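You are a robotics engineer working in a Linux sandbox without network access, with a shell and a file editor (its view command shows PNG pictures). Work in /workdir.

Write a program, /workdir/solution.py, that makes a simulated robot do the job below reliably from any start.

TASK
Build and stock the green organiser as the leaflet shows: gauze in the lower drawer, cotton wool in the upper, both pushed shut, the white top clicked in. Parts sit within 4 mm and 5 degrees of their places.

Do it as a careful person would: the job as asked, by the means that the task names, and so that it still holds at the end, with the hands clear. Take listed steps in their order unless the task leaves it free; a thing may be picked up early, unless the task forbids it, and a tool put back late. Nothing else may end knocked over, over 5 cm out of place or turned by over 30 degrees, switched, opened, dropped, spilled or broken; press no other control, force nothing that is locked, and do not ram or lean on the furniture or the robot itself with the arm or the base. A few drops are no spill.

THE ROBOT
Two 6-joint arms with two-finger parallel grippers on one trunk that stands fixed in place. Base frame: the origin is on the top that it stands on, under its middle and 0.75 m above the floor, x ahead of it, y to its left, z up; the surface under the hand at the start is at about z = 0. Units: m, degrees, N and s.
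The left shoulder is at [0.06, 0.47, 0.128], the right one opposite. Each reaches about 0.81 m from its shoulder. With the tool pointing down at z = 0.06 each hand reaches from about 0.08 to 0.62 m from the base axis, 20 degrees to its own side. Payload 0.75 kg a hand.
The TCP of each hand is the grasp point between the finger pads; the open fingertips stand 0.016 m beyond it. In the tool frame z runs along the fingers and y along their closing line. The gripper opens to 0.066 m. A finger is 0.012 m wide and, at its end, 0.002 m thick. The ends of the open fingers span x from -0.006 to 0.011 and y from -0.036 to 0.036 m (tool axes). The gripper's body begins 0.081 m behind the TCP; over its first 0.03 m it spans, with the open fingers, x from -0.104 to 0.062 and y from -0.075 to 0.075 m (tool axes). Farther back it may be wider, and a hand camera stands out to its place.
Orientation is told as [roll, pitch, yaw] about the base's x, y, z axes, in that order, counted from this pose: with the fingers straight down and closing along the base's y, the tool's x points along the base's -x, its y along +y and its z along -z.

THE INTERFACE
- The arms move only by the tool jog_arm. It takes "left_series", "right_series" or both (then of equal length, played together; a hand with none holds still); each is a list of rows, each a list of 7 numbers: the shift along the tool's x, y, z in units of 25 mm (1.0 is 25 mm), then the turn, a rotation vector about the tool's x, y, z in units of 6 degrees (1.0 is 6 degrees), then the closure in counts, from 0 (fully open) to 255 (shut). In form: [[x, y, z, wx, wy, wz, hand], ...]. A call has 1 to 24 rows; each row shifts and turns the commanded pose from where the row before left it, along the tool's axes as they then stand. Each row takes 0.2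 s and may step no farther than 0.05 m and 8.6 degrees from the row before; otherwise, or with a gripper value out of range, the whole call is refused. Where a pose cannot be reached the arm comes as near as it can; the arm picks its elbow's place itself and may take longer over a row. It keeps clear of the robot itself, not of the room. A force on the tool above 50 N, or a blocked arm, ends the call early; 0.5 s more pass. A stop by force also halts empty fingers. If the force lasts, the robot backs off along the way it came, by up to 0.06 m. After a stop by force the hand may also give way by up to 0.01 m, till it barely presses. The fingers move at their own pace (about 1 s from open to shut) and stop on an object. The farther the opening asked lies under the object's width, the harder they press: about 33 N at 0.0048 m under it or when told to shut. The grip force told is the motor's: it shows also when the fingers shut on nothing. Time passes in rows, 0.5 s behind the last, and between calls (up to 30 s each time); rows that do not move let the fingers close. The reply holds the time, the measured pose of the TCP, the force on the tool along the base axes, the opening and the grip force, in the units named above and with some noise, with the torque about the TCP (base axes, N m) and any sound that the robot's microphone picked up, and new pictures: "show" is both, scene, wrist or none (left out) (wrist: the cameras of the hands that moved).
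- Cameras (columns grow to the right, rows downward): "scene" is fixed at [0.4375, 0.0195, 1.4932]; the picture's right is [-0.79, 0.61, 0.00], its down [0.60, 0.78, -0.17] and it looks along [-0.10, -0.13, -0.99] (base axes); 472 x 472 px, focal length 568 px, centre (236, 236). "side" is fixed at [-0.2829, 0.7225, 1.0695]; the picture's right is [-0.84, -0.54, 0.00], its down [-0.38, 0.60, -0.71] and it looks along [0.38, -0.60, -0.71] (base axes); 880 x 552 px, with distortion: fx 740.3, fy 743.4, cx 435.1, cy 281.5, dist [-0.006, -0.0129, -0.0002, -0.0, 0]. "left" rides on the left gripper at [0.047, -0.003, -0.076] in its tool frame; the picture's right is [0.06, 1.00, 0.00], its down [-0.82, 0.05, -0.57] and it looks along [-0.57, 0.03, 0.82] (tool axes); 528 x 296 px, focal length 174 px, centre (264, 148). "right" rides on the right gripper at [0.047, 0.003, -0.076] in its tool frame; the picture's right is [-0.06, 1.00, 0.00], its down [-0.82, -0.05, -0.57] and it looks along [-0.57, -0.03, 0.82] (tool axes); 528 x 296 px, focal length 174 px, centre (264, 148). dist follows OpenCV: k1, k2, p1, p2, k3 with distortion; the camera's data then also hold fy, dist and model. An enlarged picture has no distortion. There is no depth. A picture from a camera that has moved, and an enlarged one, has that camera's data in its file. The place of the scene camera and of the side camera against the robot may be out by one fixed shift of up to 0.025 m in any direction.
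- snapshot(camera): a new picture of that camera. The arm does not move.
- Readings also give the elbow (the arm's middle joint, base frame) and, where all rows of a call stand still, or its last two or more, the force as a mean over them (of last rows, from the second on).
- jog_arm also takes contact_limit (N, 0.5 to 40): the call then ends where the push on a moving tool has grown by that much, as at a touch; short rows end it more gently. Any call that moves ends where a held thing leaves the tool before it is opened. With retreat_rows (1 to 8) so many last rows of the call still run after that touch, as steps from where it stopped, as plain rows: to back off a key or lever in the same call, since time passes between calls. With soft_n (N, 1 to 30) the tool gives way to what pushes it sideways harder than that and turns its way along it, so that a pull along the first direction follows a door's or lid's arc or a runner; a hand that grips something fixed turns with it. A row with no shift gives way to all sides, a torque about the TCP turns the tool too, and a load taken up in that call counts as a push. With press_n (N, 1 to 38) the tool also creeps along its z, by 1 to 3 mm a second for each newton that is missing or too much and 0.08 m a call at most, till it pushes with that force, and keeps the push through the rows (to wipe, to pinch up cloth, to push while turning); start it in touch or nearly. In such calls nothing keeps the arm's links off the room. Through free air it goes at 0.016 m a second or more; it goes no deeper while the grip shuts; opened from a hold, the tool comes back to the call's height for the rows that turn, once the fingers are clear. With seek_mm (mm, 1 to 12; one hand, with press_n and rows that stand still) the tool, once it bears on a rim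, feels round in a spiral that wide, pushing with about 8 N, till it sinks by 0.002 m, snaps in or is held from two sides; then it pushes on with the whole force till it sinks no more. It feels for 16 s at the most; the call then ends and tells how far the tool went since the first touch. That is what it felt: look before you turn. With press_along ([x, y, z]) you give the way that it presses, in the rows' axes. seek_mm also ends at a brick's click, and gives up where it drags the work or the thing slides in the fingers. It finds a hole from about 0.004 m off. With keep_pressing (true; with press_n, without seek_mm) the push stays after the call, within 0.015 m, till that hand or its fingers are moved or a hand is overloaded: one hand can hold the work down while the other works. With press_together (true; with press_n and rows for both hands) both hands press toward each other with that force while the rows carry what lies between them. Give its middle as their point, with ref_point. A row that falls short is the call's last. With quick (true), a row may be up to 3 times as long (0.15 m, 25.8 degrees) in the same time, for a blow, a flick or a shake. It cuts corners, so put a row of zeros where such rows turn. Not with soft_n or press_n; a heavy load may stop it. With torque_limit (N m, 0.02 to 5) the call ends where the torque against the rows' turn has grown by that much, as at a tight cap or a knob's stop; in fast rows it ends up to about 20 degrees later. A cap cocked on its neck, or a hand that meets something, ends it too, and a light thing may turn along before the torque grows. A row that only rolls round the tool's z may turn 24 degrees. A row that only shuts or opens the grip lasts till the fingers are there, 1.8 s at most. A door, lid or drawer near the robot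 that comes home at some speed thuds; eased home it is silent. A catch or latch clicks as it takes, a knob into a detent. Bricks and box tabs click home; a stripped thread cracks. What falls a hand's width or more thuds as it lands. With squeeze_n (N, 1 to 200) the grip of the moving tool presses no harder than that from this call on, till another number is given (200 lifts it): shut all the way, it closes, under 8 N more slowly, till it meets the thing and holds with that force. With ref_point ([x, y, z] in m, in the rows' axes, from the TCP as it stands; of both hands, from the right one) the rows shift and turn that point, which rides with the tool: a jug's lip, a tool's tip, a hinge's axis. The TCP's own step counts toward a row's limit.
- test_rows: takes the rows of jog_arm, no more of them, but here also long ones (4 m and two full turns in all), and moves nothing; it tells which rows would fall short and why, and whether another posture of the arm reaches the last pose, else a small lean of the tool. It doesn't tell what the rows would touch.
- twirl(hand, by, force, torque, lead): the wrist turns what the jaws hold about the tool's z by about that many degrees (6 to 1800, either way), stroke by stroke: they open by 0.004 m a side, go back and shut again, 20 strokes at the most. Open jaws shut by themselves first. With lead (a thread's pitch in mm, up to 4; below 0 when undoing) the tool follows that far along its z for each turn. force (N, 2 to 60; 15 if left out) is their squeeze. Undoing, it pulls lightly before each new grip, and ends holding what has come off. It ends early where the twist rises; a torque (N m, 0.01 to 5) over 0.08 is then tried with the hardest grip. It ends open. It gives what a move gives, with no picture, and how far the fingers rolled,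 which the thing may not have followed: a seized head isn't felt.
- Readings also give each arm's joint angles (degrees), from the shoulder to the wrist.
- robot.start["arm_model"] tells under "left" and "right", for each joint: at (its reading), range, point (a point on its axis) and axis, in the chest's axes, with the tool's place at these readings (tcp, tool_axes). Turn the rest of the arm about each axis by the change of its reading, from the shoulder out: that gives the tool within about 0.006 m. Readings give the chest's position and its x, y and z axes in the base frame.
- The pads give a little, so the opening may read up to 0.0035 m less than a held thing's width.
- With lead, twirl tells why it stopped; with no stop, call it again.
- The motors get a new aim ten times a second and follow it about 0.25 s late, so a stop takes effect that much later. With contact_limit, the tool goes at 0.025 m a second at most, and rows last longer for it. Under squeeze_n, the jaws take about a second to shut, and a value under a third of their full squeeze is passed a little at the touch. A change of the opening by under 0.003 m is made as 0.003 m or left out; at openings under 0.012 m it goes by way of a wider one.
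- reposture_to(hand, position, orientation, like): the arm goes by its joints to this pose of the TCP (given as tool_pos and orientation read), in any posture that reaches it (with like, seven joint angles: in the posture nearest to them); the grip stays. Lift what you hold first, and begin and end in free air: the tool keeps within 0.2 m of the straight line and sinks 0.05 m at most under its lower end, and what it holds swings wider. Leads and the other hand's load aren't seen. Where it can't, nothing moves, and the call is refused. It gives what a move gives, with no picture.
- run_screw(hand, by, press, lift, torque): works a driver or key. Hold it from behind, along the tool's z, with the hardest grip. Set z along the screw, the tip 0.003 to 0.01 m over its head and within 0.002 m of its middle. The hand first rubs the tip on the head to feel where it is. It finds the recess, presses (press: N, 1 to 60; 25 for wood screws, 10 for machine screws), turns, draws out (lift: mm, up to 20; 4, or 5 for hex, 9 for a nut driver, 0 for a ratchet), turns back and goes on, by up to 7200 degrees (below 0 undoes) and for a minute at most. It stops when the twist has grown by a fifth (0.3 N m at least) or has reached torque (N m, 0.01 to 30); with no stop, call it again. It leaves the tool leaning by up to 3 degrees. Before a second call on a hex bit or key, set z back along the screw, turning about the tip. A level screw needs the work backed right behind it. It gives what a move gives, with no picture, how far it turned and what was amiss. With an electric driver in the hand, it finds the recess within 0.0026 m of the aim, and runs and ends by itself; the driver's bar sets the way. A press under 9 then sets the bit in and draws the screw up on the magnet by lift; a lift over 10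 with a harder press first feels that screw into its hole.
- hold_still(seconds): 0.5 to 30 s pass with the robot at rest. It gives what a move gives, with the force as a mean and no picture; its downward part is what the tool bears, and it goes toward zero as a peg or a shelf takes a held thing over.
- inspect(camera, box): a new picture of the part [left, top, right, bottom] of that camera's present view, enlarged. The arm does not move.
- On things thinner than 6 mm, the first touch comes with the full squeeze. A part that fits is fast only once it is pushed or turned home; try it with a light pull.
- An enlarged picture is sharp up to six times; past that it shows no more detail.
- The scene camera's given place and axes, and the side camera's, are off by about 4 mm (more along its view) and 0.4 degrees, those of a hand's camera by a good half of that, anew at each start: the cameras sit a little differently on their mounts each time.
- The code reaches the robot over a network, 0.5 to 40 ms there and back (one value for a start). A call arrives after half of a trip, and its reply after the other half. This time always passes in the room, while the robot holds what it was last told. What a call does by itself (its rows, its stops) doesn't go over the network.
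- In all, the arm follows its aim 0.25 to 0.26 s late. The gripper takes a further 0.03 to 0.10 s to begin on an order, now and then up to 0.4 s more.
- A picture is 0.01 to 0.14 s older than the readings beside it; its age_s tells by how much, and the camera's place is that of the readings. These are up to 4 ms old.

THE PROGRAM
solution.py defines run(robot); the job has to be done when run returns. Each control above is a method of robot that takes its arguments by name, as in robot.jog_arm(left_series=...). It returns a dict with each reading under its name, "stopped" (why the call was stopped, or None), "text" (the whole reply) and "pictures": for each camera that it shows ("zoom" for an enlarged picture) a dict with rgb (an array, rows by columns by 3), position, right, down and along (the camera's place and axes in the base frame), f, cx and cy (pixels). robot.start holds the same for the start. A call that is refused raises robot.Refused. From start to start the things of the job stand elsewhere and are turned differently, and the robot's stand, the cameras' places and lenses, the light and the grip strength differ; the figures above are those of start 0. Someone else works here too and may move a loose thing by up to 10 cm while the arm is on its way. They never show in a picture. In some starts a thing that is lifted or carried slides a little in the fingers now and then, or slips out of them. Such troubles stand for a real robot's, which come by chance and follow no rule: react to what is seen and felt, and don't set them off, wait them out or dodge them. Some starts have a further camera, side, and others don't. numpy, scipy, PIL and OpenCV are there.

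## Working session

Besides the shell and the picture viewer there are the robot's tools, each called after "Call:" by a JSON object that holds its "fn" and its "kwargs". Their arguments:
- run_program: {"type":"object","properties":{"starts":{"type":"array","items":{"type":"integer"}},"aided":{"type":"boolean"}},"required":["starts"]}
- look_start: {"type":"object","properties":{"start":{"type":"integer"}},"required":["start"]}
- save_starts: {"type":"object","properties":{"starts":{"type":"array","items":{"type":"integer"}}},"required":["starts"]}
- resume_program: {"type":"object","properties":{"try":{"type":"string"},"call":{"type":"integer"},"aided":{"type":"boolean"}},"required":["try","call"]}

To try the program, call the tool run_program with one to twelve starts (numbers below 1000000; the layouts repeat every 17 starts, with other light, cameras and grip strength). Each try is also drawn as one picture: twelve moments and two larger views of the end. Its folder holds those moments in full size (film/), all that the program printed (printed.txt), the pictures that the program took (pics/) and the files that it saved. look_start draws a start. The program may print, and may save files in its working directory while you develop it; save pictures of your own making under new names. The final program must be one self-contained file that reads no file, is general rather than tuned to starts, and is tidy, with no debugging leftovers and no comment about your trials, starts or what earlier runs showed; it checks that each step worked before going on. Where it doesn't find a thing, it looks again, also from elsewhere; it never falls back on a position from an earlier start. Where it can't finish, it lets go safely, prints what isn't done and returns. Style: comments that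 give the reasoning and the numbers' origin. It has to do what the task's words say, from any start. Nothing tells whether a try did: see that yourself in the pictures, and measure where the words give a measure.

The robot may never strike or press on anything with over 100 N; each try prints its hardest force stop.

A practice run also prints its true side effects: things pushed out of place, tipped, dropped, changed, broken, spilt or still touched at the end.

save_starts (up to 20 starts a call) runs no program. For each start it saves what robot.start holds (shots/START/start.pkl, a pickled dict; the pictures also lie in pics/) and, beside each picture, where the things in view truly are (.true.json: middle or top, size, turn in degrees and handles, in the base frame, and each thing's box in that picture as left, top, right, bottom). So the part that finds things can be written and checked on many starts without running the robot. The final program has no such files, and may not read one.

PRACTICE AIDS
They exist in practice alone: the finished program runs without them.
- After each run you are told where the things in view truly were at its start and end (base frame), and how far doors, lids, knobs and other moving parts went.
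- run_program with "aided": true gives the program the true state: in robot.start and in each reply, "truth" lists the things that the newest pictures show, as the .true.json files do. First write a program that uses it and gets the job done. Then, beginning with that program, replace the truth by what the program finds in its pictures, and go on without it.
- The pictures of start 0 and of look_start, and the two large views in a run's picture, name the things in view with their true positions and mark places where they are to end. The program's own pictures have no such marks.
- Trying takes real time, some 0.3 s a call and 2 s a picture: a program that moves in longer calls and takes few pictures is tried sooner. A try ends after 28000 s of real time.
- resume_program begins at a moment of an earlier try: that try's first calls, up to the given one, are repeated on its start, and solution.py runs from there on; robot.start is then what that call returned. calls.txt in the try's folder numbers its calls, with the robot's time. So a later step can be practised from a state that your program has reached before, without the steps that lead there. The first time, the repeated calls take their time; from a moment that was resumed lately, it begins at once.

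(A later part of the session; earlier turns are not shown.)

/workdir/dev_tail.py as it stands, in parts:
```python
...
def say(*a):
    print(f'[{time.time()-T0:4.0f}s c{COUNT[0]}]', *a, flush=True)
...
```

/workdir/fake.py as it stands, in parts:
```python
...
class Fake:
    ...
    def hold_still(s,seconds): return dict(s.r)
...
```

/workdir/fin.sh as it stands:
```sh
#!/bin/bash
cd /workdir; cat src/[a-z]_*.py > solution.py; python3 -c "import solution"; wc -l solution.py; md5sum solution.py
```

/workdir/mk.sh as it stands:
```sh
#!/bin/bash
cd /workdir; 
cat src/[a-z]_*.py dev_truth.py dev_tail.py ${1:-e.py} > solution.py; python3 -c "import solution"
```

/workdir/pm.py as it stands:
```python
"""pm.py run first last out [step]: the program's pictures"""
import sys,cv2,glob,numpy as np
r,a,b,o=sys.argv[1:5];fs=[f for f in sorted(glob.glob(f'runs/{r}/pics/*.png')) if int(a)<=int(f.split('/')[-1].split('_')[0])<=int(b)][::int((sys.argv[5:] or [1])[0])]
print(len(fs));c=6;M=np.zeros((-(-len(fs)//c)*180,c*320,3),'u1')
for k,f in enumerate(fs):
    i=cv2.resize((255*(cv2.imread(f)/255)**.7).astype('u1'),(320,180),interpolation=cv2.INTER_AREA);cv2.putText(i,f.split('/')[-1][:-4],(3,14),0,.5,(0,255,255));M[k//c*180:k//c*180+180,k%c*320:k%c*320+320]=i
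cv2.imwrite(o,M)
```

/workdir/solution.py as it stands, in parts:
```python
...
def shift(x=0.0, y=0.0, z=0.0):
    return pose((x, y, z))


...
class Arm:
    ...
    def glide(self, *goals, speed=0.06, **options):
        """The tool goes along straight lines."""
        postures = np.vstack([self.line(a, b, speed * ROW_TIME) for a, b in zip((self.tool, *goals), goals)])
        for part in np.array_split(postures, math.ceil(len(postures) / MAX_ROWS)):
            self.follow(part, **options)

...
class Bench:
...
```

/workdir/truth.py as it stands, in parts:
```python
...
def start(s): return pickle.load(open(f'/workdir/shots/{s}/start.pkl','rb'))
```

```bash
cd /workdir && cat src/h_bench.py; sed -n '/^def unpack/,$p' src/k_survey.py; cat dev_tail.py; cat e.py
```

```text
# --------------------------------------------------------------------------------------
# The robot, its cameras and what it knows of the bench
# --------------------------------------------------------------------------------------

class Bench:
    def __init__(self, robot):
        self.robot = robot
        self.random = np.random.default_rng(0)
        self.arms = [Arm(self, "left"), Arm(self, "right")]
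        self.lenses = {name: View(robot.start["pictures"][name]) for name in ("scene", "left", "right")}
        self.things, self.fixtures, self.boards = [], [], []
        self.unseen = [Body(ANYWHERE, pose())]   # space in which things may stand that are not yet found
        self.lost = []            # the things whose place is not known
        self.sounds = ""          # what the microphone has picked up
        self.shell, self.table, self.workplace = Thing("shell", SHELL, pose(), 1.08), 0.0, pose()
        self.shell_origin = None  # its pose when it was first found

    @property
    def loose(self):
        return [thing for thing in self.things if not self.in_shell(thing)]

    @property
    def around_shell(self):
        return self.fixtures[1:] + self.boards + self.loose

    def tabletop(self, step):
        """A grid of places, halfway between the table's height and the boards'."""
        return grid(*WORK_AREA, step) + (self.table + BOARD * MM / 2) * EZ

    def in_shell(self, thing):
        """Is it the shell, or does it sit in the shell and go wherever that goes? Of a drawer, the back end is enough."""
        point = thing.solids.middle + 0.9 * EY * thing.solids.high * (thing.shape is DRAWER)
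        point = apply(inverse(self.shell.pose) @ thing.pose, point)
        return not self.holds(thing) and (np.abs(point) < self.shell.solids.high)[:2].all()

    def holds(self, thing):
        return any(arm.hand.load is thing for arm in self.arms)

    def free_arm(self, point):
        return min(self.arms, key=lambda arm: (bool(arm.hand.load), norm(arm.chain.shoulder - point)))

    def lose(self, thing):
        if thing in self.things and not self.holds(thing):
            self.things.remove(thing)
            self.lost.append(thing)

    def move_shell(self, T):
        motion = T @ inverse(self.shell.pose)
        for thing in list(filter(self.in_shell, self.things + self.lost)):
            thing.pose = motion @ thing.pose
        self.shell.haunts = [T]

    def call(self, control, **arguments):
        reply = getattr(self.robot, control)(**arguments)
        self.sounds += str(reply.get("heard", ""))
        for arm in self.arms:
            arm.take_readings(reply)
        return reply

    def furnish(self, workplace, leaflet):
        self.workplace = workplace
        self.fixtures = [Body(TABLE, shift(z=self.table)), Body(MAST, pose(), 5 * MM), leaflet]
        self.fixtures += [Body(PEDESTAL, pose(arm.chain.shoulder)) for arm in self.arms]
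        self.fixtures += [Body(solids, workplace, leaflet.berth) for solids in FURNITURE]

    def bodies(self, but=None):
        missed = [self.shell] if self.shell in self.lost else []   # as a rule it has only been nudged
        return [body for body in self.fixtures + self.boards + self.unseen + self.things + missed if body is not but]

    def screens(self, eye=None):
        """What may hide things from an arm's camera, or else from the scene camera."""
        arms = [arm.bodies(berth=3 * MM) for arm in self.arms if arm is not eye]
        own = [Body(fingers(round(eye.hand.opening / MM)), eye.tool, 1 * MM + eye.berth / 5)] if eye else []
        return self.things + [Body(body.solids, body.pose) for body in self.fixtures[1:]] + sum(arms, own)

    def look(self, eye, points=None, margin=0.0):
        """A view from an arm's camera or the scene camera, enlarged to show the points with a margin."""
        name = eye.name if eye else "scene"
        lens = self.lenses[name].but(camera=eye.tool @ eye.mount) if eye else self.lenses[name]
        low, high = np.zeros(2), lens.size
        if points is not None:
            spread = np.concatenate([points + margin * way for way in np.vstack([np.eye(3), -np.eye(3)])])
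            pixels = lens.pixels(spread).clip(0, lens.size)
            span = lens.size * max(1 / 6, *(np.ptp(pixels, axis=0) / lens.size))   # sharp up to six times
            low = ((pixels.min(0) + pixels.max(0) - span) / 2).clip(0, lens.size - span)
            high = low + span
        picture = self.robot.inspect(camera=name, box=[round(float(v)) for v in (*low, *high)])["pictures"]["zoom"]
        if eye:
            eye.read_tool = given_camera(picture) @ inverse(eye.given_mount)   # finer than the readings
        return View(picture, eye.tool @ eye.mount if eye else lens.camera, self.screens(eye))


def adjust(bench, sightings):
    """Finds the joints' offsets, the cameras' mounts and the shell's pose and size that explain all
    sightings of the shell, each given as (arm, joint readings, camera, fit). Returns their misfits."""
    shell = bench.shell

    def unknowns(x):
        return (shell.pose @ level(*x[:4]), shell.scale * (1 + x[4]),
                {arm: (v[:6], arm.given_mount @ small(v[6:])) for arm, v in zip(bench.arms, x[5:].reshape(2, 12))})

    # Beyond the fit's own doubt, the arms' bending is left unexplained, most of it up and down.
    weights = [inverse(np.linalg.cholesky((fit.covariance + doubt((0.5, 0.5, 1.2), 0.12))[:6, :6])) for *_, fit in sightings]
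    # How far each unknown may be out: the shell's place, turn and size; then for each arm its joints and its camera's mount.
    spread = np.r_[0.05, 0.05, 0.05, 0.2, 0.03, np.tile(np.repeat([2 * DEG, 2 * DEG, 3 * MM, 0.4 * DEG], 3), 2)]

    def residuals(x):
        T, scale, arms = unknowns(x)
        rows = []
        for (arm, readings, camera, fit), weight in zip(sightings, weights):
            offsets, mount = arms[arm]
            seen = scaled(inverse(camera) @ fit.pose, scale / fit.scale)   # one picture cannot tell size from distance
            rows.append(weight @ numbers(inverse(arm.chain.tool(readings + offsets) @ mount @ seen) @ T))
        return np.concatenate(rows + [x / spread])

    result = least_squares(residuals, np.zeros(len(spread)), x_scale=spread, loss="soft_l1", f_scale=3.0)
    T, scale, arms = unknowns(result.x)
    shell.resize(T, scale)
    bench.table = T[2, 3]
    for arm, (offsets, mount) in arms.items():
        arm.offsets, arm.mount = offsets, mount
    return np.abs(result.fun[:6 * len(sightings)]).reshape(-1, 6).max(1)


def calibrate(bench):
    """Each arm looks at the shell from postures that differ as much as they can."""
    shell, sightings = bench.shell, []
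    for arm in bench.arms:
        postures = arm.viewpoints(shell.centre, (0.2, 0.32), (0, 42), 1500)
        postures = postures[arm.is_free(postures, bench.bodies())]
        chosen = sorted(postures, key=lambda q: sweep(q, arm.joints))[:1]
        while len(chosen) < min(7, len(postures)):
            chosen.append(max(postures, key=lambda q: min(norm((q - c) / postures.std(0)) for c in chosen)))
        arm.other.give_way(arm.bodies([arm.joints, *chosen], berth=6 * MM))
        while chosen:
            chosen.sort(key=lambda q: -sweep(q, arm.joints))
            with suppress(Setback):
                arm.travel(chosen.pop())
                known = sum(sighting[0] is arm for sighting in sightings)
                view = bench.look(arm, shell.corners, 10 * MM if known > 1 else 40 * MM)
                fit = locate(view, shell, doubt(20, 5), 60, shell.yawed(5, 5), (0.92, 0.96, 1, 1.04, 1.08))
                if fit.match > 0.45:
                    sightings.append((arm, arm.joints - arm.offsets, view.camera, fit))
                    adjust(bench, sightings)
    if sightings:
        sightings = list(itertools.compress(sightings, adjust(bench, sightings) < 8))
    if any(sum(sighting[0] is arm for sighting in sightings) < 5 for arm in bench.arms):
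        raise Setback("too few views of the shell agree")
    adjust(bench, sightings)
    for arm in bench.arms:
        arm.berth = 0.0
def unpack(bench, rack):
    """Replaces the rack by its dividers, and notes the boards, which low fingers and drawers must keep off."""
    view = bench.look(None)
    places = bench.tabletop(4 * MM)
    wood = sample(ndimage.minimum_filter(colour_maps(view)["wood"], 3), view.pixels(places)) > 0.8
    places = places[wood & view.shows(places) & (rack.solids.distance(apply(inverse(rack.pose), places)) > 20 * MM)]
    places = places[np.linalg.norm(places - np.median(places, axis=0), axis=1) < 0.25]
    pegs = [box((-d.length / 2, d.length / 2), (-8, 8), (0, 12.5)) + (*d.racked, BOARD) for d in DIVIDERS]
    bench.boards = [Body(Solids([rack.solids.corner_sets[0], *np.multiply(pegs, MM * rack.scale)]), rack.pose)]
    if len(places) > 100:
        outline = cv2.boxPoints(cv2.minAreaRect(places[:, :2].astype(np.float32)))
        bench.boards.append(Body(Solids([prism(outline, (0, BOARD * MM * rack.scale))]), shift(z=bench.table)))
    dividers = [Thing(d.name, d.shape, rack.pose @ rack.at(*d.racked, BOARD), rack.scale) for d in DIVIDERS]
    bench.things = [thing for thing in bench.things if thing is not rack] + dividers
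    return dividers


# ======================= development only =======================
import os, pickle, time, traceback
np.set_printoptions(precision=2, suppress=True, linewidth=200)
def yaw_of(T): return math.atan2(T[1, 0], T[0, 0])
def wrap(angle, period=2 * math.pi): return (angle + period / 2) % period - period / 2
U6 = np.array([1e3, 1e3, 1e3, 1 / DEG, 1 / DEG, 1 / DEG])
START = int(os.getcwd().split('start')[-1]) if 'start' in os.getcwd() else 0
T0 = time.time(); COUNT = [0, 0]; BENCH = []
def say(*a):
    print(f'[{time.time()-T0:4.0f}s c{COUNT[0]}]', *a, flush=True)
def true_things(word, s=None):
    return [t for t in TRUTH[(START if s is None else s) % 17]['things'] if word in t['name']]
def true_shell(s=None):
    t = true_things('shell', s)[0]
    return level(*t['centre'][:2], t['foot_top_z'][0], t['yaw'] * DEG), t['size'][0] / .24
def overlay(name, view, items, S=1.5):
    im = (255 * (np.clip(view.rgb[:, :, ::-1], 0, 255) / 255) ** .7).astype('u1'); im = cv2.resize(im, None, fx=S, fy=S, interpolation=cv2.INTER_CUBIC)
    for k, (thing, T) in enumerate(items):
        for p in view.without(thing).edges(thing.shape, T, thing.scale)[1]:
            cv2.circle(im, tuple(np.round(((p + .5) * S - .5) * 8).astype(int)), 5, [(0, 0, 255), (255, 0, 255), (0, 200, 255)][k % 3], -1, cv2.LINE_AA, 3)
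    cv2.imwrite(name + '.jpg', im, [1, 85])
def packed(view):
    return view.but(rgb=cv2.imencode('.png', view.rgb.astype('u1'))[1], smooth=None,
                    screens=[(getattr(b, 'name', ''), b.solids.corner_sets, b.pose, b.berth) for b in view.screens]).__dict__
_locate = locate
def locate(view, thing, covariance, *a, **k):
    t = time.time(); fit = _locate(view, thing, covariance, *a, **k); COUNT[1] += 1
    say(f'fit {COUNT[1]:03d} {thing.name}{"*" if a and a[0] else ""}: match {fit.match:.2f} sup {fit.support:.0f} ev {fit.evidence:.0f} d', numbers(inverse(thing.pose) @ fit.pose) * U6, 'sd', np.sqrt(np.diag(fit.covariance))[:6] * U6, f'{time.time()-t:.1f}s')
    pickle.dump(([packed(view.without(thing))], thing.name, thing.pose, thing.scale, covariance, a, k, fit.pose), open(f'f{COUNT[1]:03d}.pkl', 'wb'))
    return fit
_triangulate = triangulate
def triangulate(views, thing, covariance, *a):
    global locate
    t = time.time(); l, locate = locate, _locate
    try: fit, part = _triangulate(views, thing, covariance, *a)
    finally: locate = l
    COUNT[1] += 1
    say(f'fit {COUNT[1]:03d} {thing.name}{"*" if a else ""}: {part.start or 0}-{part.stop} match {fit.match:.2f} sup {fit.support:.0f} ev {fit.evidence:.0f} d', fit.drift[:6] * U6, 'sd', np.sqrt(np.diag(fit.covariance))[:6] * U6, f'{time.time()-t:.1f}s')
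    pickle.dump(([packed(v.without(thing)) for v in views], thing.name, thing.pose, thing.scale, covariance, a, {}, fit.pose), open(f'f{COUNT[1]:03d}.pkl', 'wb'))
    return fit, part
LATEST = {}
class Counting:
    def __init__(s, robot): s.robot = robot; s.start = robot.start; s.Refused = robot.Refused; s.log = open('replies.txt', 'w')
    def __getattr__(s, n):
        def f(**k):
            r = getattr(s.robot, n)(**k); COUNT[0] += 1
            if n != 'inspect':
                s.last = r; s.log.write(f'--- {COUNT[0]} {n} {[(a, b if "series" not in a else len(b)) for a, b in k.items()]}\n{r["text"]}\n'); s.log.flush()
            if r.get('stopped'): say('STOPPED', r['stopped'])
            for name in {t['name'] for t in r.get('truth') or []}: LATEST[name] = [dict(t, call=COUNT[0]) for t in r['truth'] if t['name'] == name]
            for line in r['text'].split('\n'):
                if any(w in line.lower() for w in ('sound', 'hear', 'click', 'thud')): say('SOUND', line, [(a, b) for a, b in r.items() if 'hear' in a or 'sound' in a])
            return r
        return f
WORDS = {SHELL: 'shell', DRAWER: 'green drawer', GAUZE: 'gauze', COTTON: 'folded', BOTTLE: 'spirit', TOP: 'organiser top', **{d.shape: d.name.replace('left', 'low').replace('right', 'low') for d in DIVIDERS}}
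def true_in_shell(bench, thing):
    """centre and yaw in the shell: believed minus true"""
    c = [t for n, ts in LATEST.items() if WORDS[thing.shape] in n for t in ts if t['call'] > COUNT[0] - 2]; s = LATEST.get('green organiser shell')
    if not c or not s: return ''
    t = min(c, key=lambda t: norm(t['centre'] - thing.centre)); s = s[0]; W = level(*s['centre'][:2], s['foot_top_z'][0], s['yaw'] * DEG)
    rel = inverse(bench.shell.pose) @ thing.pose
    return f"ERR {(apply(rel, thing.solids.middle) - apply(inverse(W), t['centre'])) * 1e3} yaw {wrap(yaw_of(rel) / DEG - t['yaw'] + s['yaw'], 90):.1f} tilt {t['tilt']} z {t['foot_top_z']} shell {s['centre']} {s['yaw']}"
MOVES = []
_follow = Arm.follow
def follow(self, postures, *a, **k):
    q0, d0 = self.joints, self.droop.copy()
    try: return _follow(self, postures, *a, **k)
    finally: MOVES.append(dict(call=COUNT[0], arm=self.name, q0=q0, path=np.array(postures), q1=self.joints, aim=self.chain.joints(self.command) + self.offsets, droop=d0, offsets=self.offsets.copy(), force=self.bench.robot.last[self.name + '_ft_force']))
Arm.follow = follow
def truth_room(bench, berth):
    R, L = map(np.array, (TRUTH[START % 17]['room'], TRUTH[START % 17]['leaflet'])); bench.furnish(R, Thing('leaflet', LEAFLET, L, 1., berth))
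def true_pose(t, shape, sc):
    T = level(*t['centre'], t['yaw'] * DEG)
    if t['tilt'] > 60: T = level(*t['centre'], -80 * DEG) @ turn(EY, math.pi / 2)
    return T @ pose(-shape.middle * sc)
def truth_things(bench):
    W, sc = true_shell(); bench.shell.resize(W, sc); bench.table = W[2, 3]; bench.things = [bench.shell]; bench.shell_origin = W; truth_room(bench, .005)
    for a in bench.arms: a.berth = 0.
    out = {}
    for name, word, k, shape in (('drawer', 'green drawer', 0, DRAWER), ('drawer2', 'green drawer', 1, DRAWER), ('gauze', 'gauze', 0, GAUZE), ('cotton', 'folded', 0, COTTON), ('bottle', 'spirit', 0, BOTTLE), ('top', 'organiser top', 0, TOP)):
        out[name] = Thing(name, shape, true_pose(true_things(word)[k], shape, sc), sc)
    t = true_things('low long')[0]
    rack = Thing('rack', RACK, level(*t['centre'][:2], W[2, 3], t['yaw'] * DEG) @ shift(y=59 * MM * sc), sc)
    bench.things += [rack, *out.values()]; bench.unseen = []
    bench.lenses['scene'].camera = pickle.load(open('/workdir/cams.pkl', 'rb'))[START]
    out.update({t.name: t for t in unpack(bench, rack)})
    return out
def truth_jobs(bench):
    T = truth_things(bench); D = sorted([T['drawer'], T['drawer2']], key=lambda t: norm(t.centre - apply(bench.shell.pose, (-.07, -.16, 0))))
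    return [DividerJob(bench, T[d.name], d) for d in DIVIDERS] + [DrawerJob(bench, D[0]), StockJob(bench, T['gauze']), DrawerJob(bench, D[1], RAIL), StockJob(bench, T['cotton'], RAIL), BottleJob(bench, T['bottle']), TopJob(bench, T['top'])]
def _after(name, show):
    f = globals()[name]
    def g(*a, **k):
        t = time.time(); r = f(*a, **k); say(name, show(r, *a), f'{time.time()-t:.1f}s'); return r
    globals()[name] = g
def start_error(thing):
    c = true_things(WORDS.get(thing.shape, '?'))
    return (min((thing.centre - t['centre'] for t in c), key=norm) * 1e3).round() if c else ''
_after('adjust', lambda r, b, S: r.round(1).tolist())
_after('clear_view', lambda r, b: [a.tool[:3, 3] for a in b.arms])
_after('get_bearings', lambda r, b: f"shell err {numbers(inverse(true_shell()[0]) @ b.shell.pose) * U6} {b.shell.scale:.3f}/{true_shell()[1]:.3f} room {(numbers(inverse(np.array(TRUTH[START % 17]['room'])) @ b.fixtures[-1].pose) * U6)[[0, 1, 5]]} {[(a.offsets / DEG).round(1) for a in b.arms]}")
_after('examine', lambda r, b, thing, T: f'{thing.name} {r} at {thing.placed(T).centre * 100} err {start_error(thing) if r else ""}')
_after('roll_call', lambda r, b, *a: [t.name for t in b.lost])
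_after('unpack', lambda r, b, rack: [np.ptp(x.solids.corners, axis=0) for x in b.boards])
def _wrap(cls, name, show):
    f = getattr(cls, name)
    def g(self, *a, **k):
        t = time.time(); r = f(self, *a, **k); say(name, show(self, r), f'{time.time()-t:.1f}s'); return r
    setattr(cls, name, g)
_wrap(Job, 'plan', lambda s, r: f'{type(s).__name__} {s.thing.name} {s.arm.name} cost {COST} at {s.grasp[:3, 3] * 1e3} z {s.grasp[:3, 2]} x {s.grasp[:3, 0]} end {s.way[-1][:3, 3] * 1e3 / s.thing.scale}')
_wrap(Job, 'take', lambda s, r: ('width', s.bench.robot.last[s.arm.name + '_gripper_width'], s.bench.robot.last[s.arm.name + '_grip_force']))
_wrap(Watch, 'measure', lambda s, r: f"{numbers(inverse(s.bench.shell.pose) @ s.thing.pose) * U6 / np.repeat([s.thing.scale, 1], 3)} cam {numbers(inverse(s.site) @ s.error @ s.site) * U6} {true_in_shell(s.bench, s.thing)}")
_wrap(Job, 'do', lambda s, r: f'DONE {type(s).__name__} {s.thing.name} {s.offset() if hasattr(s, "home") else ""}')
_wrap(Job, 'reach_for', lambda s, r: f'{s.arm.name} cost {COST} z {r[:3, 2]} width {s.bench.robot.last[s.arm.name + "_gripper_width"]}')
_wrap(Watch, '__init__', lambda s, r: apply(inverse(s.bench.shell.pose), (s.arm.other.tool @ s.arm.other.mount)[:3, 3]) * 1e3)
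_run = run
def verdict(robot):
    if not robot.start.get('truth'): return
    ts = robot.robot.snapshot(camera='scene')['truth']; s = [t for t in ts if 'shell' in t['name']][0]; sc = true_shell()[1]
    W = level(*s['centre'][:2], s['foot_top_z'][0], s['yaw'] * DEG)
    homes = [(WORDS[d.shape], (*d.seat[:2], FLOOR)) for d in DIVIDERS] + [('green drawer', (BAY_X, -76 + DRAWER_Y + DRAWER.middle[1] / MM, z)) for z in (FLOOR, RAIL)]
    homes += [('gauze', (BAY_X, -1.3, FLOOR + 1.8)), ('folded', (BAY_X, -1.3, RAIL + 1.8)), ('spirit', ((TRAY_X + PLATE + TRAY_RIGHT) / 2, BACK_ROW, FLOOR)), ('organiser top', (BAY_X, 0, LEDGE))]
    out = []
    for w, h in homes:
        c = [(apply(inverse(W), (*t['centre'][:2], t['foot_top_z'][0])) * 1e3 - np.array(h) * sc, t) for t in ts if w in t['name']]
        if not c: out.append(w + ' ?'); continue
        e, t = min(c, key=lambda x: norm(x[0]))
        out.append(f"{''.join(x[0] for x in w.split()) if ' ' in w else w[:3]}({','.join('%.0f' % v for v in e.round() + 0)}{'' if w == 'spirit' else ';%.0f' % wrap(t['yaw'] - s['yaw'], 90)}{' T%s' % t['tilt'] if t['tilt'] > 2 else ''})")
    say('VERDICT', *out)
def main(robot): _run(robot); verdict(robot)
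def run(robot):
    try: main(Counting(robot))
    except Exception as e: say('CRASH', repr(e)[:300], [(x.name, x.lineno) for x in traceback.extract_tb(e.__traceback__)[-12:]])
    pickle.dump(MOVES, open('moves.pkl', 'wb')); say('end'); print('\n' * 3000)
_rate = rate
def rate(arm, costs, tools, stages, *a):
    r = _rate(arm, costs, tools, stages, *a)
    if len(r) and os.environ.get('WHY'):
        q = arm.chain.joints(np.array(tools)); st = arm.strain(q); total = costs + st.max(1)
        say('rate:', arm.name, 'reach per pose', np.isfinite(st).sum(0), 'all', np.isfinite(total).sum(), 'of', len(total), 'good', np.isfinite(r).sum(), 'best', r.min())
        for i in np.argsort(total)[:np.isfinite(total).sum()][::max(1, np.isfinite(total).sum() // 4)] if r.min() == np.inf else [r.argmin()]:
            out = []
            for part, hand, obstacles in stages:
                c = [arm.clearance(q[i, part], hand, [b]) for b in obstacles]; k = int(np.argmin([x.min() for x in c])); b = obstacles[k]
                out.append((getattr(b, 'name', 'fix%d' % (arm.bench.fixtures.index(b) if b in arm.bench.fixtures else -1)), (c[k] * 1e3).round().tolist()))
            say('   z', tools[i][1][:3, 2], out)
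    return r
_cheapest = cheapest
def cheapest(options, *a):
    options = list(options); COST[:] = [round(float(min([o[0] for o in options], default=np.inf)), 2)]; return _cheapest(options, *a)
COST = []

SHAPES = dict(shell=SHELL, rack=RACK, drawer=DRAWER, gauze=GAUZE, cotton=COTTON, bottle=BOTTLE, top=TOP, **{d.name: d.shape for d in DIVIDERS})
def save_state(bench):
    key = {v: k for k, v in SHAPES.items()}
    pickle.dump(dict(start=START, table=bench.table, room=bench.fixtures[-1].pose, leaflet=bench.fixtures[2].pose, berth=bench.fixtures[-1].berth, boards=[(b.solids.corner_sets, b.pose, b.berth) for b in bench.boards],
        things=[(t.name, key[t.shape], t.pose, t.scale, t.berth, 0) for t in bench.things], scene=bench.lenses['scene'].camera,
        arms=[dict(offsets=a.offsets, mount=a.mount, read_tool=a.read_tool, command=a.command, droop=a.droop, closure=a.closure, berth=a.berth,
                   hand=(a.hand.opening, a.hand.load and bench.things.index(a.hand.load), a.hand.grip)) for a in bench.arms]), open(f's{COUNT[0]:03d}.pkl', 'wb'))
def load_state(bench, f):
    s = pickle.load(open(f, 'rb')); bench.table = s['table']; bench.furnish(s['room'], Thing('leaflet', LEAFLET, s['leaflet'], 1., s['berth'])); bench.unseen = []; bench.lenses['scene'].camera = s['scene']
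    bench.boards = [Body(Solids(c), T, b) for c, T, b in s['boards']]
    bench.things = [Thing(n, SHAPES[k], T, sc, b) for n, k, T, sc, b, _ in s['things']]; bench.shell = next(t for t in bench.things if t.shape is SHELL); bench.shell_origin = bench.shell.pose
    for a, d in zip(bench.arms, s['arms']):
        a.__dict__.update(d); o, l, g = d['hand']; a.hand = Hand(o, l and bench.things[l], g)
def _saving(cls, name):
    f = getattr(cls, name)
    def g(self, *a, **k): save_state(self.bench); return f(self, *a, **k)
    setattr(cls, name, g)
for _n in ('plan', 'bring_over', 'reach_for'): _saving(Job, _n)
def resumed(robot, f):
    robot.start = dict(robot.start, pictures={c: robot.robot.snapshot(camera=c)['pictures'][c] for c in ('scene', 'left', 'right')})
    b = Bench(robot); load_state(b, f); return b
```

```bash
cd /workdir && cp solution.py /tmp/solution_045.py && rm -rf /tmp/src_045 && cp -r src /tmp/src_045 && cat > e272.py <<'EOF'
def main(robot):
    print(robot.start['text'])
    robot.start = dict(robot.start, pictures={c: robot.robot.snapshot(camera=c)['pictures'][c] for c in ('scene', 'left', 'right')})
    b = Bench(robot); a = b.arms[1]; a.closure = 255
    def show(tag):
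        r = robot.robot.snapshot(camera='right'); robot.robot.snapshot(camera='scene')
        h = robot.hold_still(seconds=0.5)
        say(tag, [(t['name'], t['centre'], t['yaw'], t['tilt'], t['foot_top_z']) for t in r['truth'] if 'divider board' in t['name'] or 'tall short' in t['name']], h['right_tool_pos'], h['right_orientation'], h['right_ft_force'], h['right_ft_torque'], h['right_gripper_width'])
    show('gripped')
    a.glide(shift(z=.026) @ a.tool, speed=.04); show('lifted')
    a.glide(shift(z=.026) @ a.tool, speed=.04); show('lifted2')
    a.glide(shift(z=.04) @ a.tool, speed=.04); show('lifted3')
EOF
./mk.sh e272.py; ls runs/045_start272/pics | head -8
```

```text
000_left.json
000_left.png
000_right.json
000_right.png
000_scene.json
000_scene.png
000_side.json
000_side.png
```

Call:
{"fn": "resume_program", "kwargs": {"try": "045_start272", "call": 346, "aided": true}}

```text
start 272: the program ran to its end; ended at 713 s after 18 calls; force stops 0; side effects: tidy wall back is still touched; picture: runs/046_start272/film.png
truly, at the start (base frame, m): green organiser shell middle [0.368, -0.09, 0.051], turned -82.0 degrees; tall long divider middle [0.323, -0.381, 0.042], turned -86.0 degrees; low long divider middle [0.268, -0.384, 0.03], turned -86.0 degrees; tall short divider middle [0.217, -0.455, 0.039], turned -86.0 degrees; low short divider middle [0.208, -0.317, 0.029], turned -86.0 degrees; low short divider middle [0.213, -0.386, 0.029], turned -86.0 degrees; surgical spirit bottle middle [0.205, -0.079, 0.056], turned 8.0 degrees; green drawer middle [0.243, 0.243, 0.029], turned -90.0 degrees; green drawer middle [0.167, 0.086, 0.029], turned -158.0 degrees; gauze pack middle [0.463, 0.121, 0.019], turned -155.0 degrees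; folded cotton wool middle [0.453, 0.277, 0.021], turned 165.0 degrees; organiser top middle [0.434, -0.492, 0.016], turned -6.0 degrees; binder clip middle [0.243, -0.538, 0.398], turned -9.0 degrees; binder clip jaw middle [0.242, -0.545, 0.406], turned to -0.0 degrees (shut 0.0, open 40.0); divider board middle [0.328, -0.38, 0.01], turned -86.0 degrees; drawer board middle [0.316, 0.181, 0.004], turned -90.0 degrees
truly, at the end (base frame, m): green organiser shell middle [0.369, -0.091, 0.051], turned -81.0 degrees; tall long divider middle [0.395, -0.133, 0.036], turned -81.0 degrees; low long divider middle [0.353, -0.139, 0.025], turned 99.0 degrees; tall short divider middle [0.22, -0.459, 0.135], turned -86.0 degrees; low short divider middle [0.323, -0.119, 0.023], turned -171.0 degrees; low short divider middle [0.331, -0.168, 0.023], turned 8.0 degrees; surgical spirit bottle middle [0.205, -0.079, 0.056], turned 8.0 degrees; green drawer middle [0.243, 0.243, 0.029], turned -90.0 degrees; green drawer middle [0.167, 0.086, 0.029], turned -158.0 degrees; gauze pack middle [0.463, 0.121, 0.019], turned -155.0 degrees; folded cotton wool middle [0.453, 0.277, 0.021], turned 165.0 degrees; organiser top middle [0.445, -0.562, 0.008], turned 4.0 degrees; divider board middle [0.334, -0.392, 0.016], turned -85.0 degrees; drawer board middle [0.316, 0.181, 0.004], turned -90.0 degrees; binder clip middle [0.243, -0.538, 0.398], turned -9.0 degrees; binder clip jaw middle [0.242, -0.545, 0.406], turned to -0.0 degrees (shut 0.0, open 40.0)
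truly, parts that move: binder clip jaw turns from 0 (shut) to 40 (open) degrees: -0 at the start, -0 to -0 on the way, -0 at the end; upper organiser drawer slides from 0 (shut) to 122 (open) mm: -0 at the start, -0 to -0 on the way, -0 at the end; lower organiser drawer slides from 0 (shut) to 122 (open) mm: 1.4 at the start, 1.4 to 1.4 on the way, 1.4 at the end
```

```bash
cd /workdir && ./fin.sh; grep -v '^$' runs/046_start272/printed.txt | cut -c1-420; ls runs/046_start272/pics | grep png | tail -14 | tr '\n' ' '; python3 pm.py 046_start272 388 999 v/out.png
```

```text
2618 solution.py
f9e494bce859da577dc5e28a008bcd96  solution.py
time: 703.8
left_tool_pos: [0.3441, -0.0143, 0.1574]
left_orientation: [-37.7, 62.8, 43.8]
left_ft_force: [1.6, -0.4, 3.4]
left_mean force: [1.01, -0.39, 4.18]
left_ft_torque: [-0.01, 0.0, -0.28]
left_gripper_width: 0.0661
left_grip_force: 0.0
left_joint angles: [44.8, 21.9, 0.0, 99.2, 89.8, 46.0, 49.2]
left_elbow: [0.1791, 0.3521, 0.384]
right_tool_pos: [0.2174, -0.4543, 0.0654]
right_orientation: [-4.9, 12.1, 91.6]
right_ft_force: [2.0, 0.0, 0.6]
right_mean force: [2.29, -0.04, -2.2]
right_ft_torque: [0.17, -0.01, 0.06]
right_gripper_width: 0.0015
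right_grip_force: 32.9
right_joint angles: [22.2, -31.7, 0.0, 152.7, -15.2, 59.6, -62.1]
right_elbow: [-0.039, -0.5101, 0.415]
right joints allow a turn about the tool's z of: [230.0, -110.0]
chest position: [-0.0001, 0.0001, 0.1282]
chest axes: [[1.0, 0.0, 0.0], [0.0, 1.0, 0.0], [0.0, 0.0, 1.0]]
[ 773s c1] gripped [('tall short divider', [0.218, -0.454, 0.039], -87.0, 3, [0.008, 0.069]), ('divider board', [0.331, -0.38, 0.01], -87.0, 0, [0.0, 0.021])] [0.2174, -0.4543, 0.0654] [-4.9, 12.1, 91.6] [2.1, -0.8, 0.2] [0.18, -0.06, -0.03] 0.0015
[ 780s c3] lifted [('tall short divider', [0.216, -0.456, 0.065], -87.0, 0, [0.034, 0.095]), ('divider board', [0.327, -0.382, 0.03], -87.0, 3, [0.011, 0.049])] [0.2159, -0.4565, 0.0918] [-4.7, 12.1, 92.0] [1.8, 0.0, -11.0] [0.0, 0.02, 0.14] 0.0019
[ 787s c5] lifted2 [('tall short divider', [0.218, -0.457, 0.092], -86.0, 5, [0.061, 0.123]), ('divider board', [0.334, -0.392, 0.016], -85.0, 4, [-0.002, 0.033])] [0.2166, -0.4578, 0.1197] [-5.2, 11.9, 92.2] [0.1, -0.9, -7.6] [0.05, -0.32, 0.09] 0.0015
[ 793s c7] lifted3 [('tall short divider', [0.22, -0.459, 0.135], -86.0, 5, [0.105, 0.166]), ('divider board', [0.334, -0.392, 0.016], -85.0, 4, [-0.002, 0.033])] [0.2175, -0.4595, 0.1625] [-5.7, 11.7, 91.5] [0.8, 0.2, -6.7] [0.03, -0.36, 0.09] 0.0015
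[ 793s c7] end
392_scene.png 393_left.png 394_right.png 395_right.png 396_scene.png 399_right.png 400_scene.png 403_right.png 404_scene.png 407_right.png 408_scene.png 11
```

View /workdir/runs/046_start272/film.png

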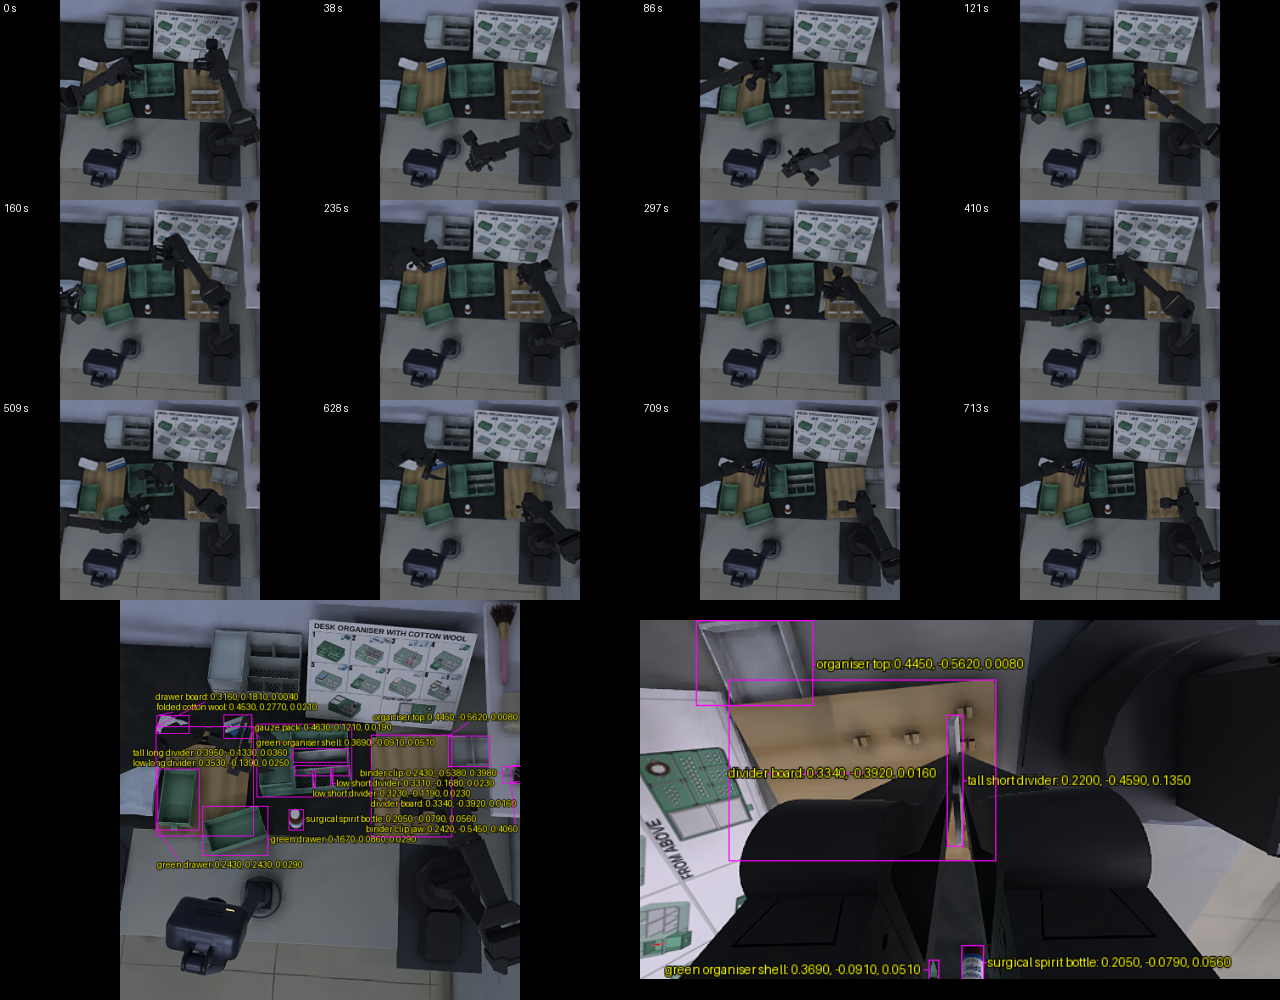

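```bash
cd /workdir && for d in runs/0[2-4]*_start*; do s=${d##*start}; if [ $((s % 17)) = 0 ] && [ -f $d/replies.txt ]; then echo $d; grep -A4 -E 'plan (DividerJob|ShiftRack) tall short' $d/printed.txt | grep -E 'plan|fit|take' | cut -c1-210; fi; done; echo; grep -h 'plan DividerJob' runs/0[34]*/printed.txt | awk '{for(i=1;i<=NF;i++) if($i=="cost") print $(i+1)}' | tr -d '[]' | awk '{b=int($1); h[b]++} END{for(k in h) print k, h[k]}' | sort -n | tr '\n' ';'; sed -n '/^class Drag/,/^class ShiftShell/p' src/n_parts.py
```

```text
runs/020_start0
runs/023_start102
[ 638s c251] plan DividerJob tall short divider right cost [1.44] at [ 0.83  0.   57.26] z [ 0.21  0.   -0.98] x [0.98 0.   0.21] end [44.3  46.86  2.2 ] 1.1s
[ 657s c257] fit 162 tall short divider*: match 0.74 sup 76 ev 45 d [-0.19  0.47 -0.51 -0.25  0.03  0.03] sd [0.77 0.14 1.13 0.15 0.86 0.2 ] 0.1s
[ 658s c259] fit 163 tall short divider: match 0.78 sup 81 ev 50 d [ 0.62  0.12  1.03  0.25  0.01 -0.05] sd [1.   0.13 0.88 0.15 0.97 0.17] 0.0s
[ 661s c262] take ('width', 0.0016, 31.3) 22.9s
runs/026_start136
[ 871s c303] plan DividerJob tall short divider right cost [1.56] at [ 0.83  0.   57.61] z [ 0.21  0.   -0.98] x [-0.98  0.   -0.21] end [44.3  46.86  2.2 ] 2.3s
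[ 894s c311] fit 107 tall short divider*: match 0.80 sup 125 ev 78 d [-0.25  0.57 -0.06 -0.09 -0.24 -0.15] sd [0.5  0.11 0.84 0.13 0.4  0.13] 0.2s
[ 895s c313] fit 108 tall short divider: match 0.77 sup 121 ev 74 d [-0.49 -0.06  0.22 -0.1  -0.05  0.08] sd [0.49 0.11 0.83 0.13 0.4  0.13] 0.0s
[ 901s c318] take ('width', 0.0018, 33.0) 30.2s
runs/030_start170
[ 883s c280] plan DividerJob tall short divider right cost [1.51] at [ 0.83  0.   57.01] z [ 0.21  0.   -0.98] x [0.98 0.   0.21] end [44.3  46.86  2.2 ] 2.9s
[ 898s c285] fit 092 tall short divider*: match 0.88 sup 52 ev 34 d [-2.15 -0.33 -0.55 -0.45  0.43 -0.19] sd [0.39 1.92 1.22 1.81 0.44 0.24] 0.2s
[ 899s c287] fit 093 tall short divider: match 0.86 sup 48 ev 31 d [-0.14  0.17  0.83 -0.05  0.11  0.08] sd [1.04 2.96 1.1  2.79 0.97 0.24] 0.0s
[ 904s c290] take ('width', 0.0015, 33.2) 20.3s
runs/036_start221
[ 806s c283] plan DividerJob tall short divider right cost [1.52] at [ 0.83  0.   57.01] z [ 0.21  0.   -0.98] x [0.98 0.   0.21] end [44.3  46.86  2.2 ] 1.2s
[ 823s c289] fit 093 tall short divider*: match 0.71 sup 73 ev 42 d [-0.78  0.6   0.2  -0.5   0.34 -0.04] sd [0.6  0.14 0.86 0.15 0.63 0.19] 0.1s
[ 824s c291] fit 094 tall short divider: match 0.70 sup 71 ev 40 d [ 0.19  0.33  0.68  0.23  0.02 -0.14] sd [0.97 0.13 0.93 0.15 0.93 0.18] 0.0s
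[ 829s c294] take ('width', 0.0017, 26.5) 22.7s
runs/042_start255
runs/046_start272

0 137;1 148;2 26;3 4;12 1;17 1;class Drag(Errand):
    """Drags a thing and its train, so that a job can be planned once the ignored things are gone.
    The first of the train is what slides on the table. Here a way is given in the thing's own frame."""

    def __init__(self, job, thing, train, ignored=()):
        super().__init__(job.bench, thing)
        self.job, self.train, self.ignored = job, train, ignored

    def taking(self, arm, grasp):
        tool = self.thing.pose @ grasp
        return [arm.chain.eased(tool @ BACK), tool, tool]

    def putting(self, arm, grasp, way):
        return self.taking(arm, way[-1] @ grasp)

    def outcome(self, way):
        """The poses in which the way leaves the bodies. The train follows only its first step."""
        motion = self.thing.pose @ way[0] @ inverse(self.thing.pose)
        return {body: motion @ body.pose for body in self.train} | {self.thing: self.thing.pose @ way[-1]}

    @staticmethod
    def arrange(poses):
        for body, T in poses.items():
            body.pose = T

    def helps(self, way):
        """Does the train get there without nearing anything that is close to it, and can the job then be planned?"""
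        before, after, sled = self.outcome([pose()]), self.outcome(way), self.train[0]
        path = np.array([between(before[sled], after[sled], part) for part in np.linspace(0, 1, 9)])
        rooms = (body.solids.gaps(sled.solids, inverse(body.pose) @ path, 5 * MM)
                 for body in self.bench.bodies()[1:] if body not in self.train)
        if any(room.min() < min(room[0], 5 * MM) - 1 * MM for room in rooms):
            return False
        self.arrange(after)
        planned = self.job.try_plan(AWKWARD - 2, self.ignored)   # it will not end just there
        self.arrange(before)
        return bool(planned)

    def put(self):
        arm, thing, after = self.arm, self.thing, self.outcome(self.way)
        arm.glide(*thing.pose @ self.way @ inverse(arm.hand.grip), speed=0.04, in_air=False)
        arm.back_out(self.release)
        self.arrange(after)
        self.done, thing.haunts = True, [thing.pose]
        self.bench.lose(thing)
        roll_call(self.bench)


class ShiftRack(Drag):
    """Pulls the dividers' board by a divider, if the shelf is in the elbow's way. The pegs take the board along
    across the divider. Lengthwise it slides through them, and one pair is enough to keep it upright."""

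    lean = DividerJob.lean

    def __init__(self, job):
        rack = job.bench.boards[0]
        super().__init__(job, job.thing, [rack, *(thing for thing in job.bench.loose if meet(rack, thing))])

    def grasps(self):
        divider = self.job.divider
        return [grasp for part in (-0.4, -0.32, 0.32, 0.4)
                for grasp in self.pinches((part * divider.length, 0, divider.height), 16 * MM, tilts=range(-68, 69, 4))]

    def open_ways(self, obstacles):
        slide = self.thing.solids.high[0] / 2
        ways = ([shift(y=y * MM), shift(x, y * MM)] for x in (-slide, slide, 0) for y in (-46, 46, -30, 30))
        return [(0, way) for way in itertools.islice(filter(self.helps, ways), self.thing in self.train)]


class ShiftShell(Drag):
```

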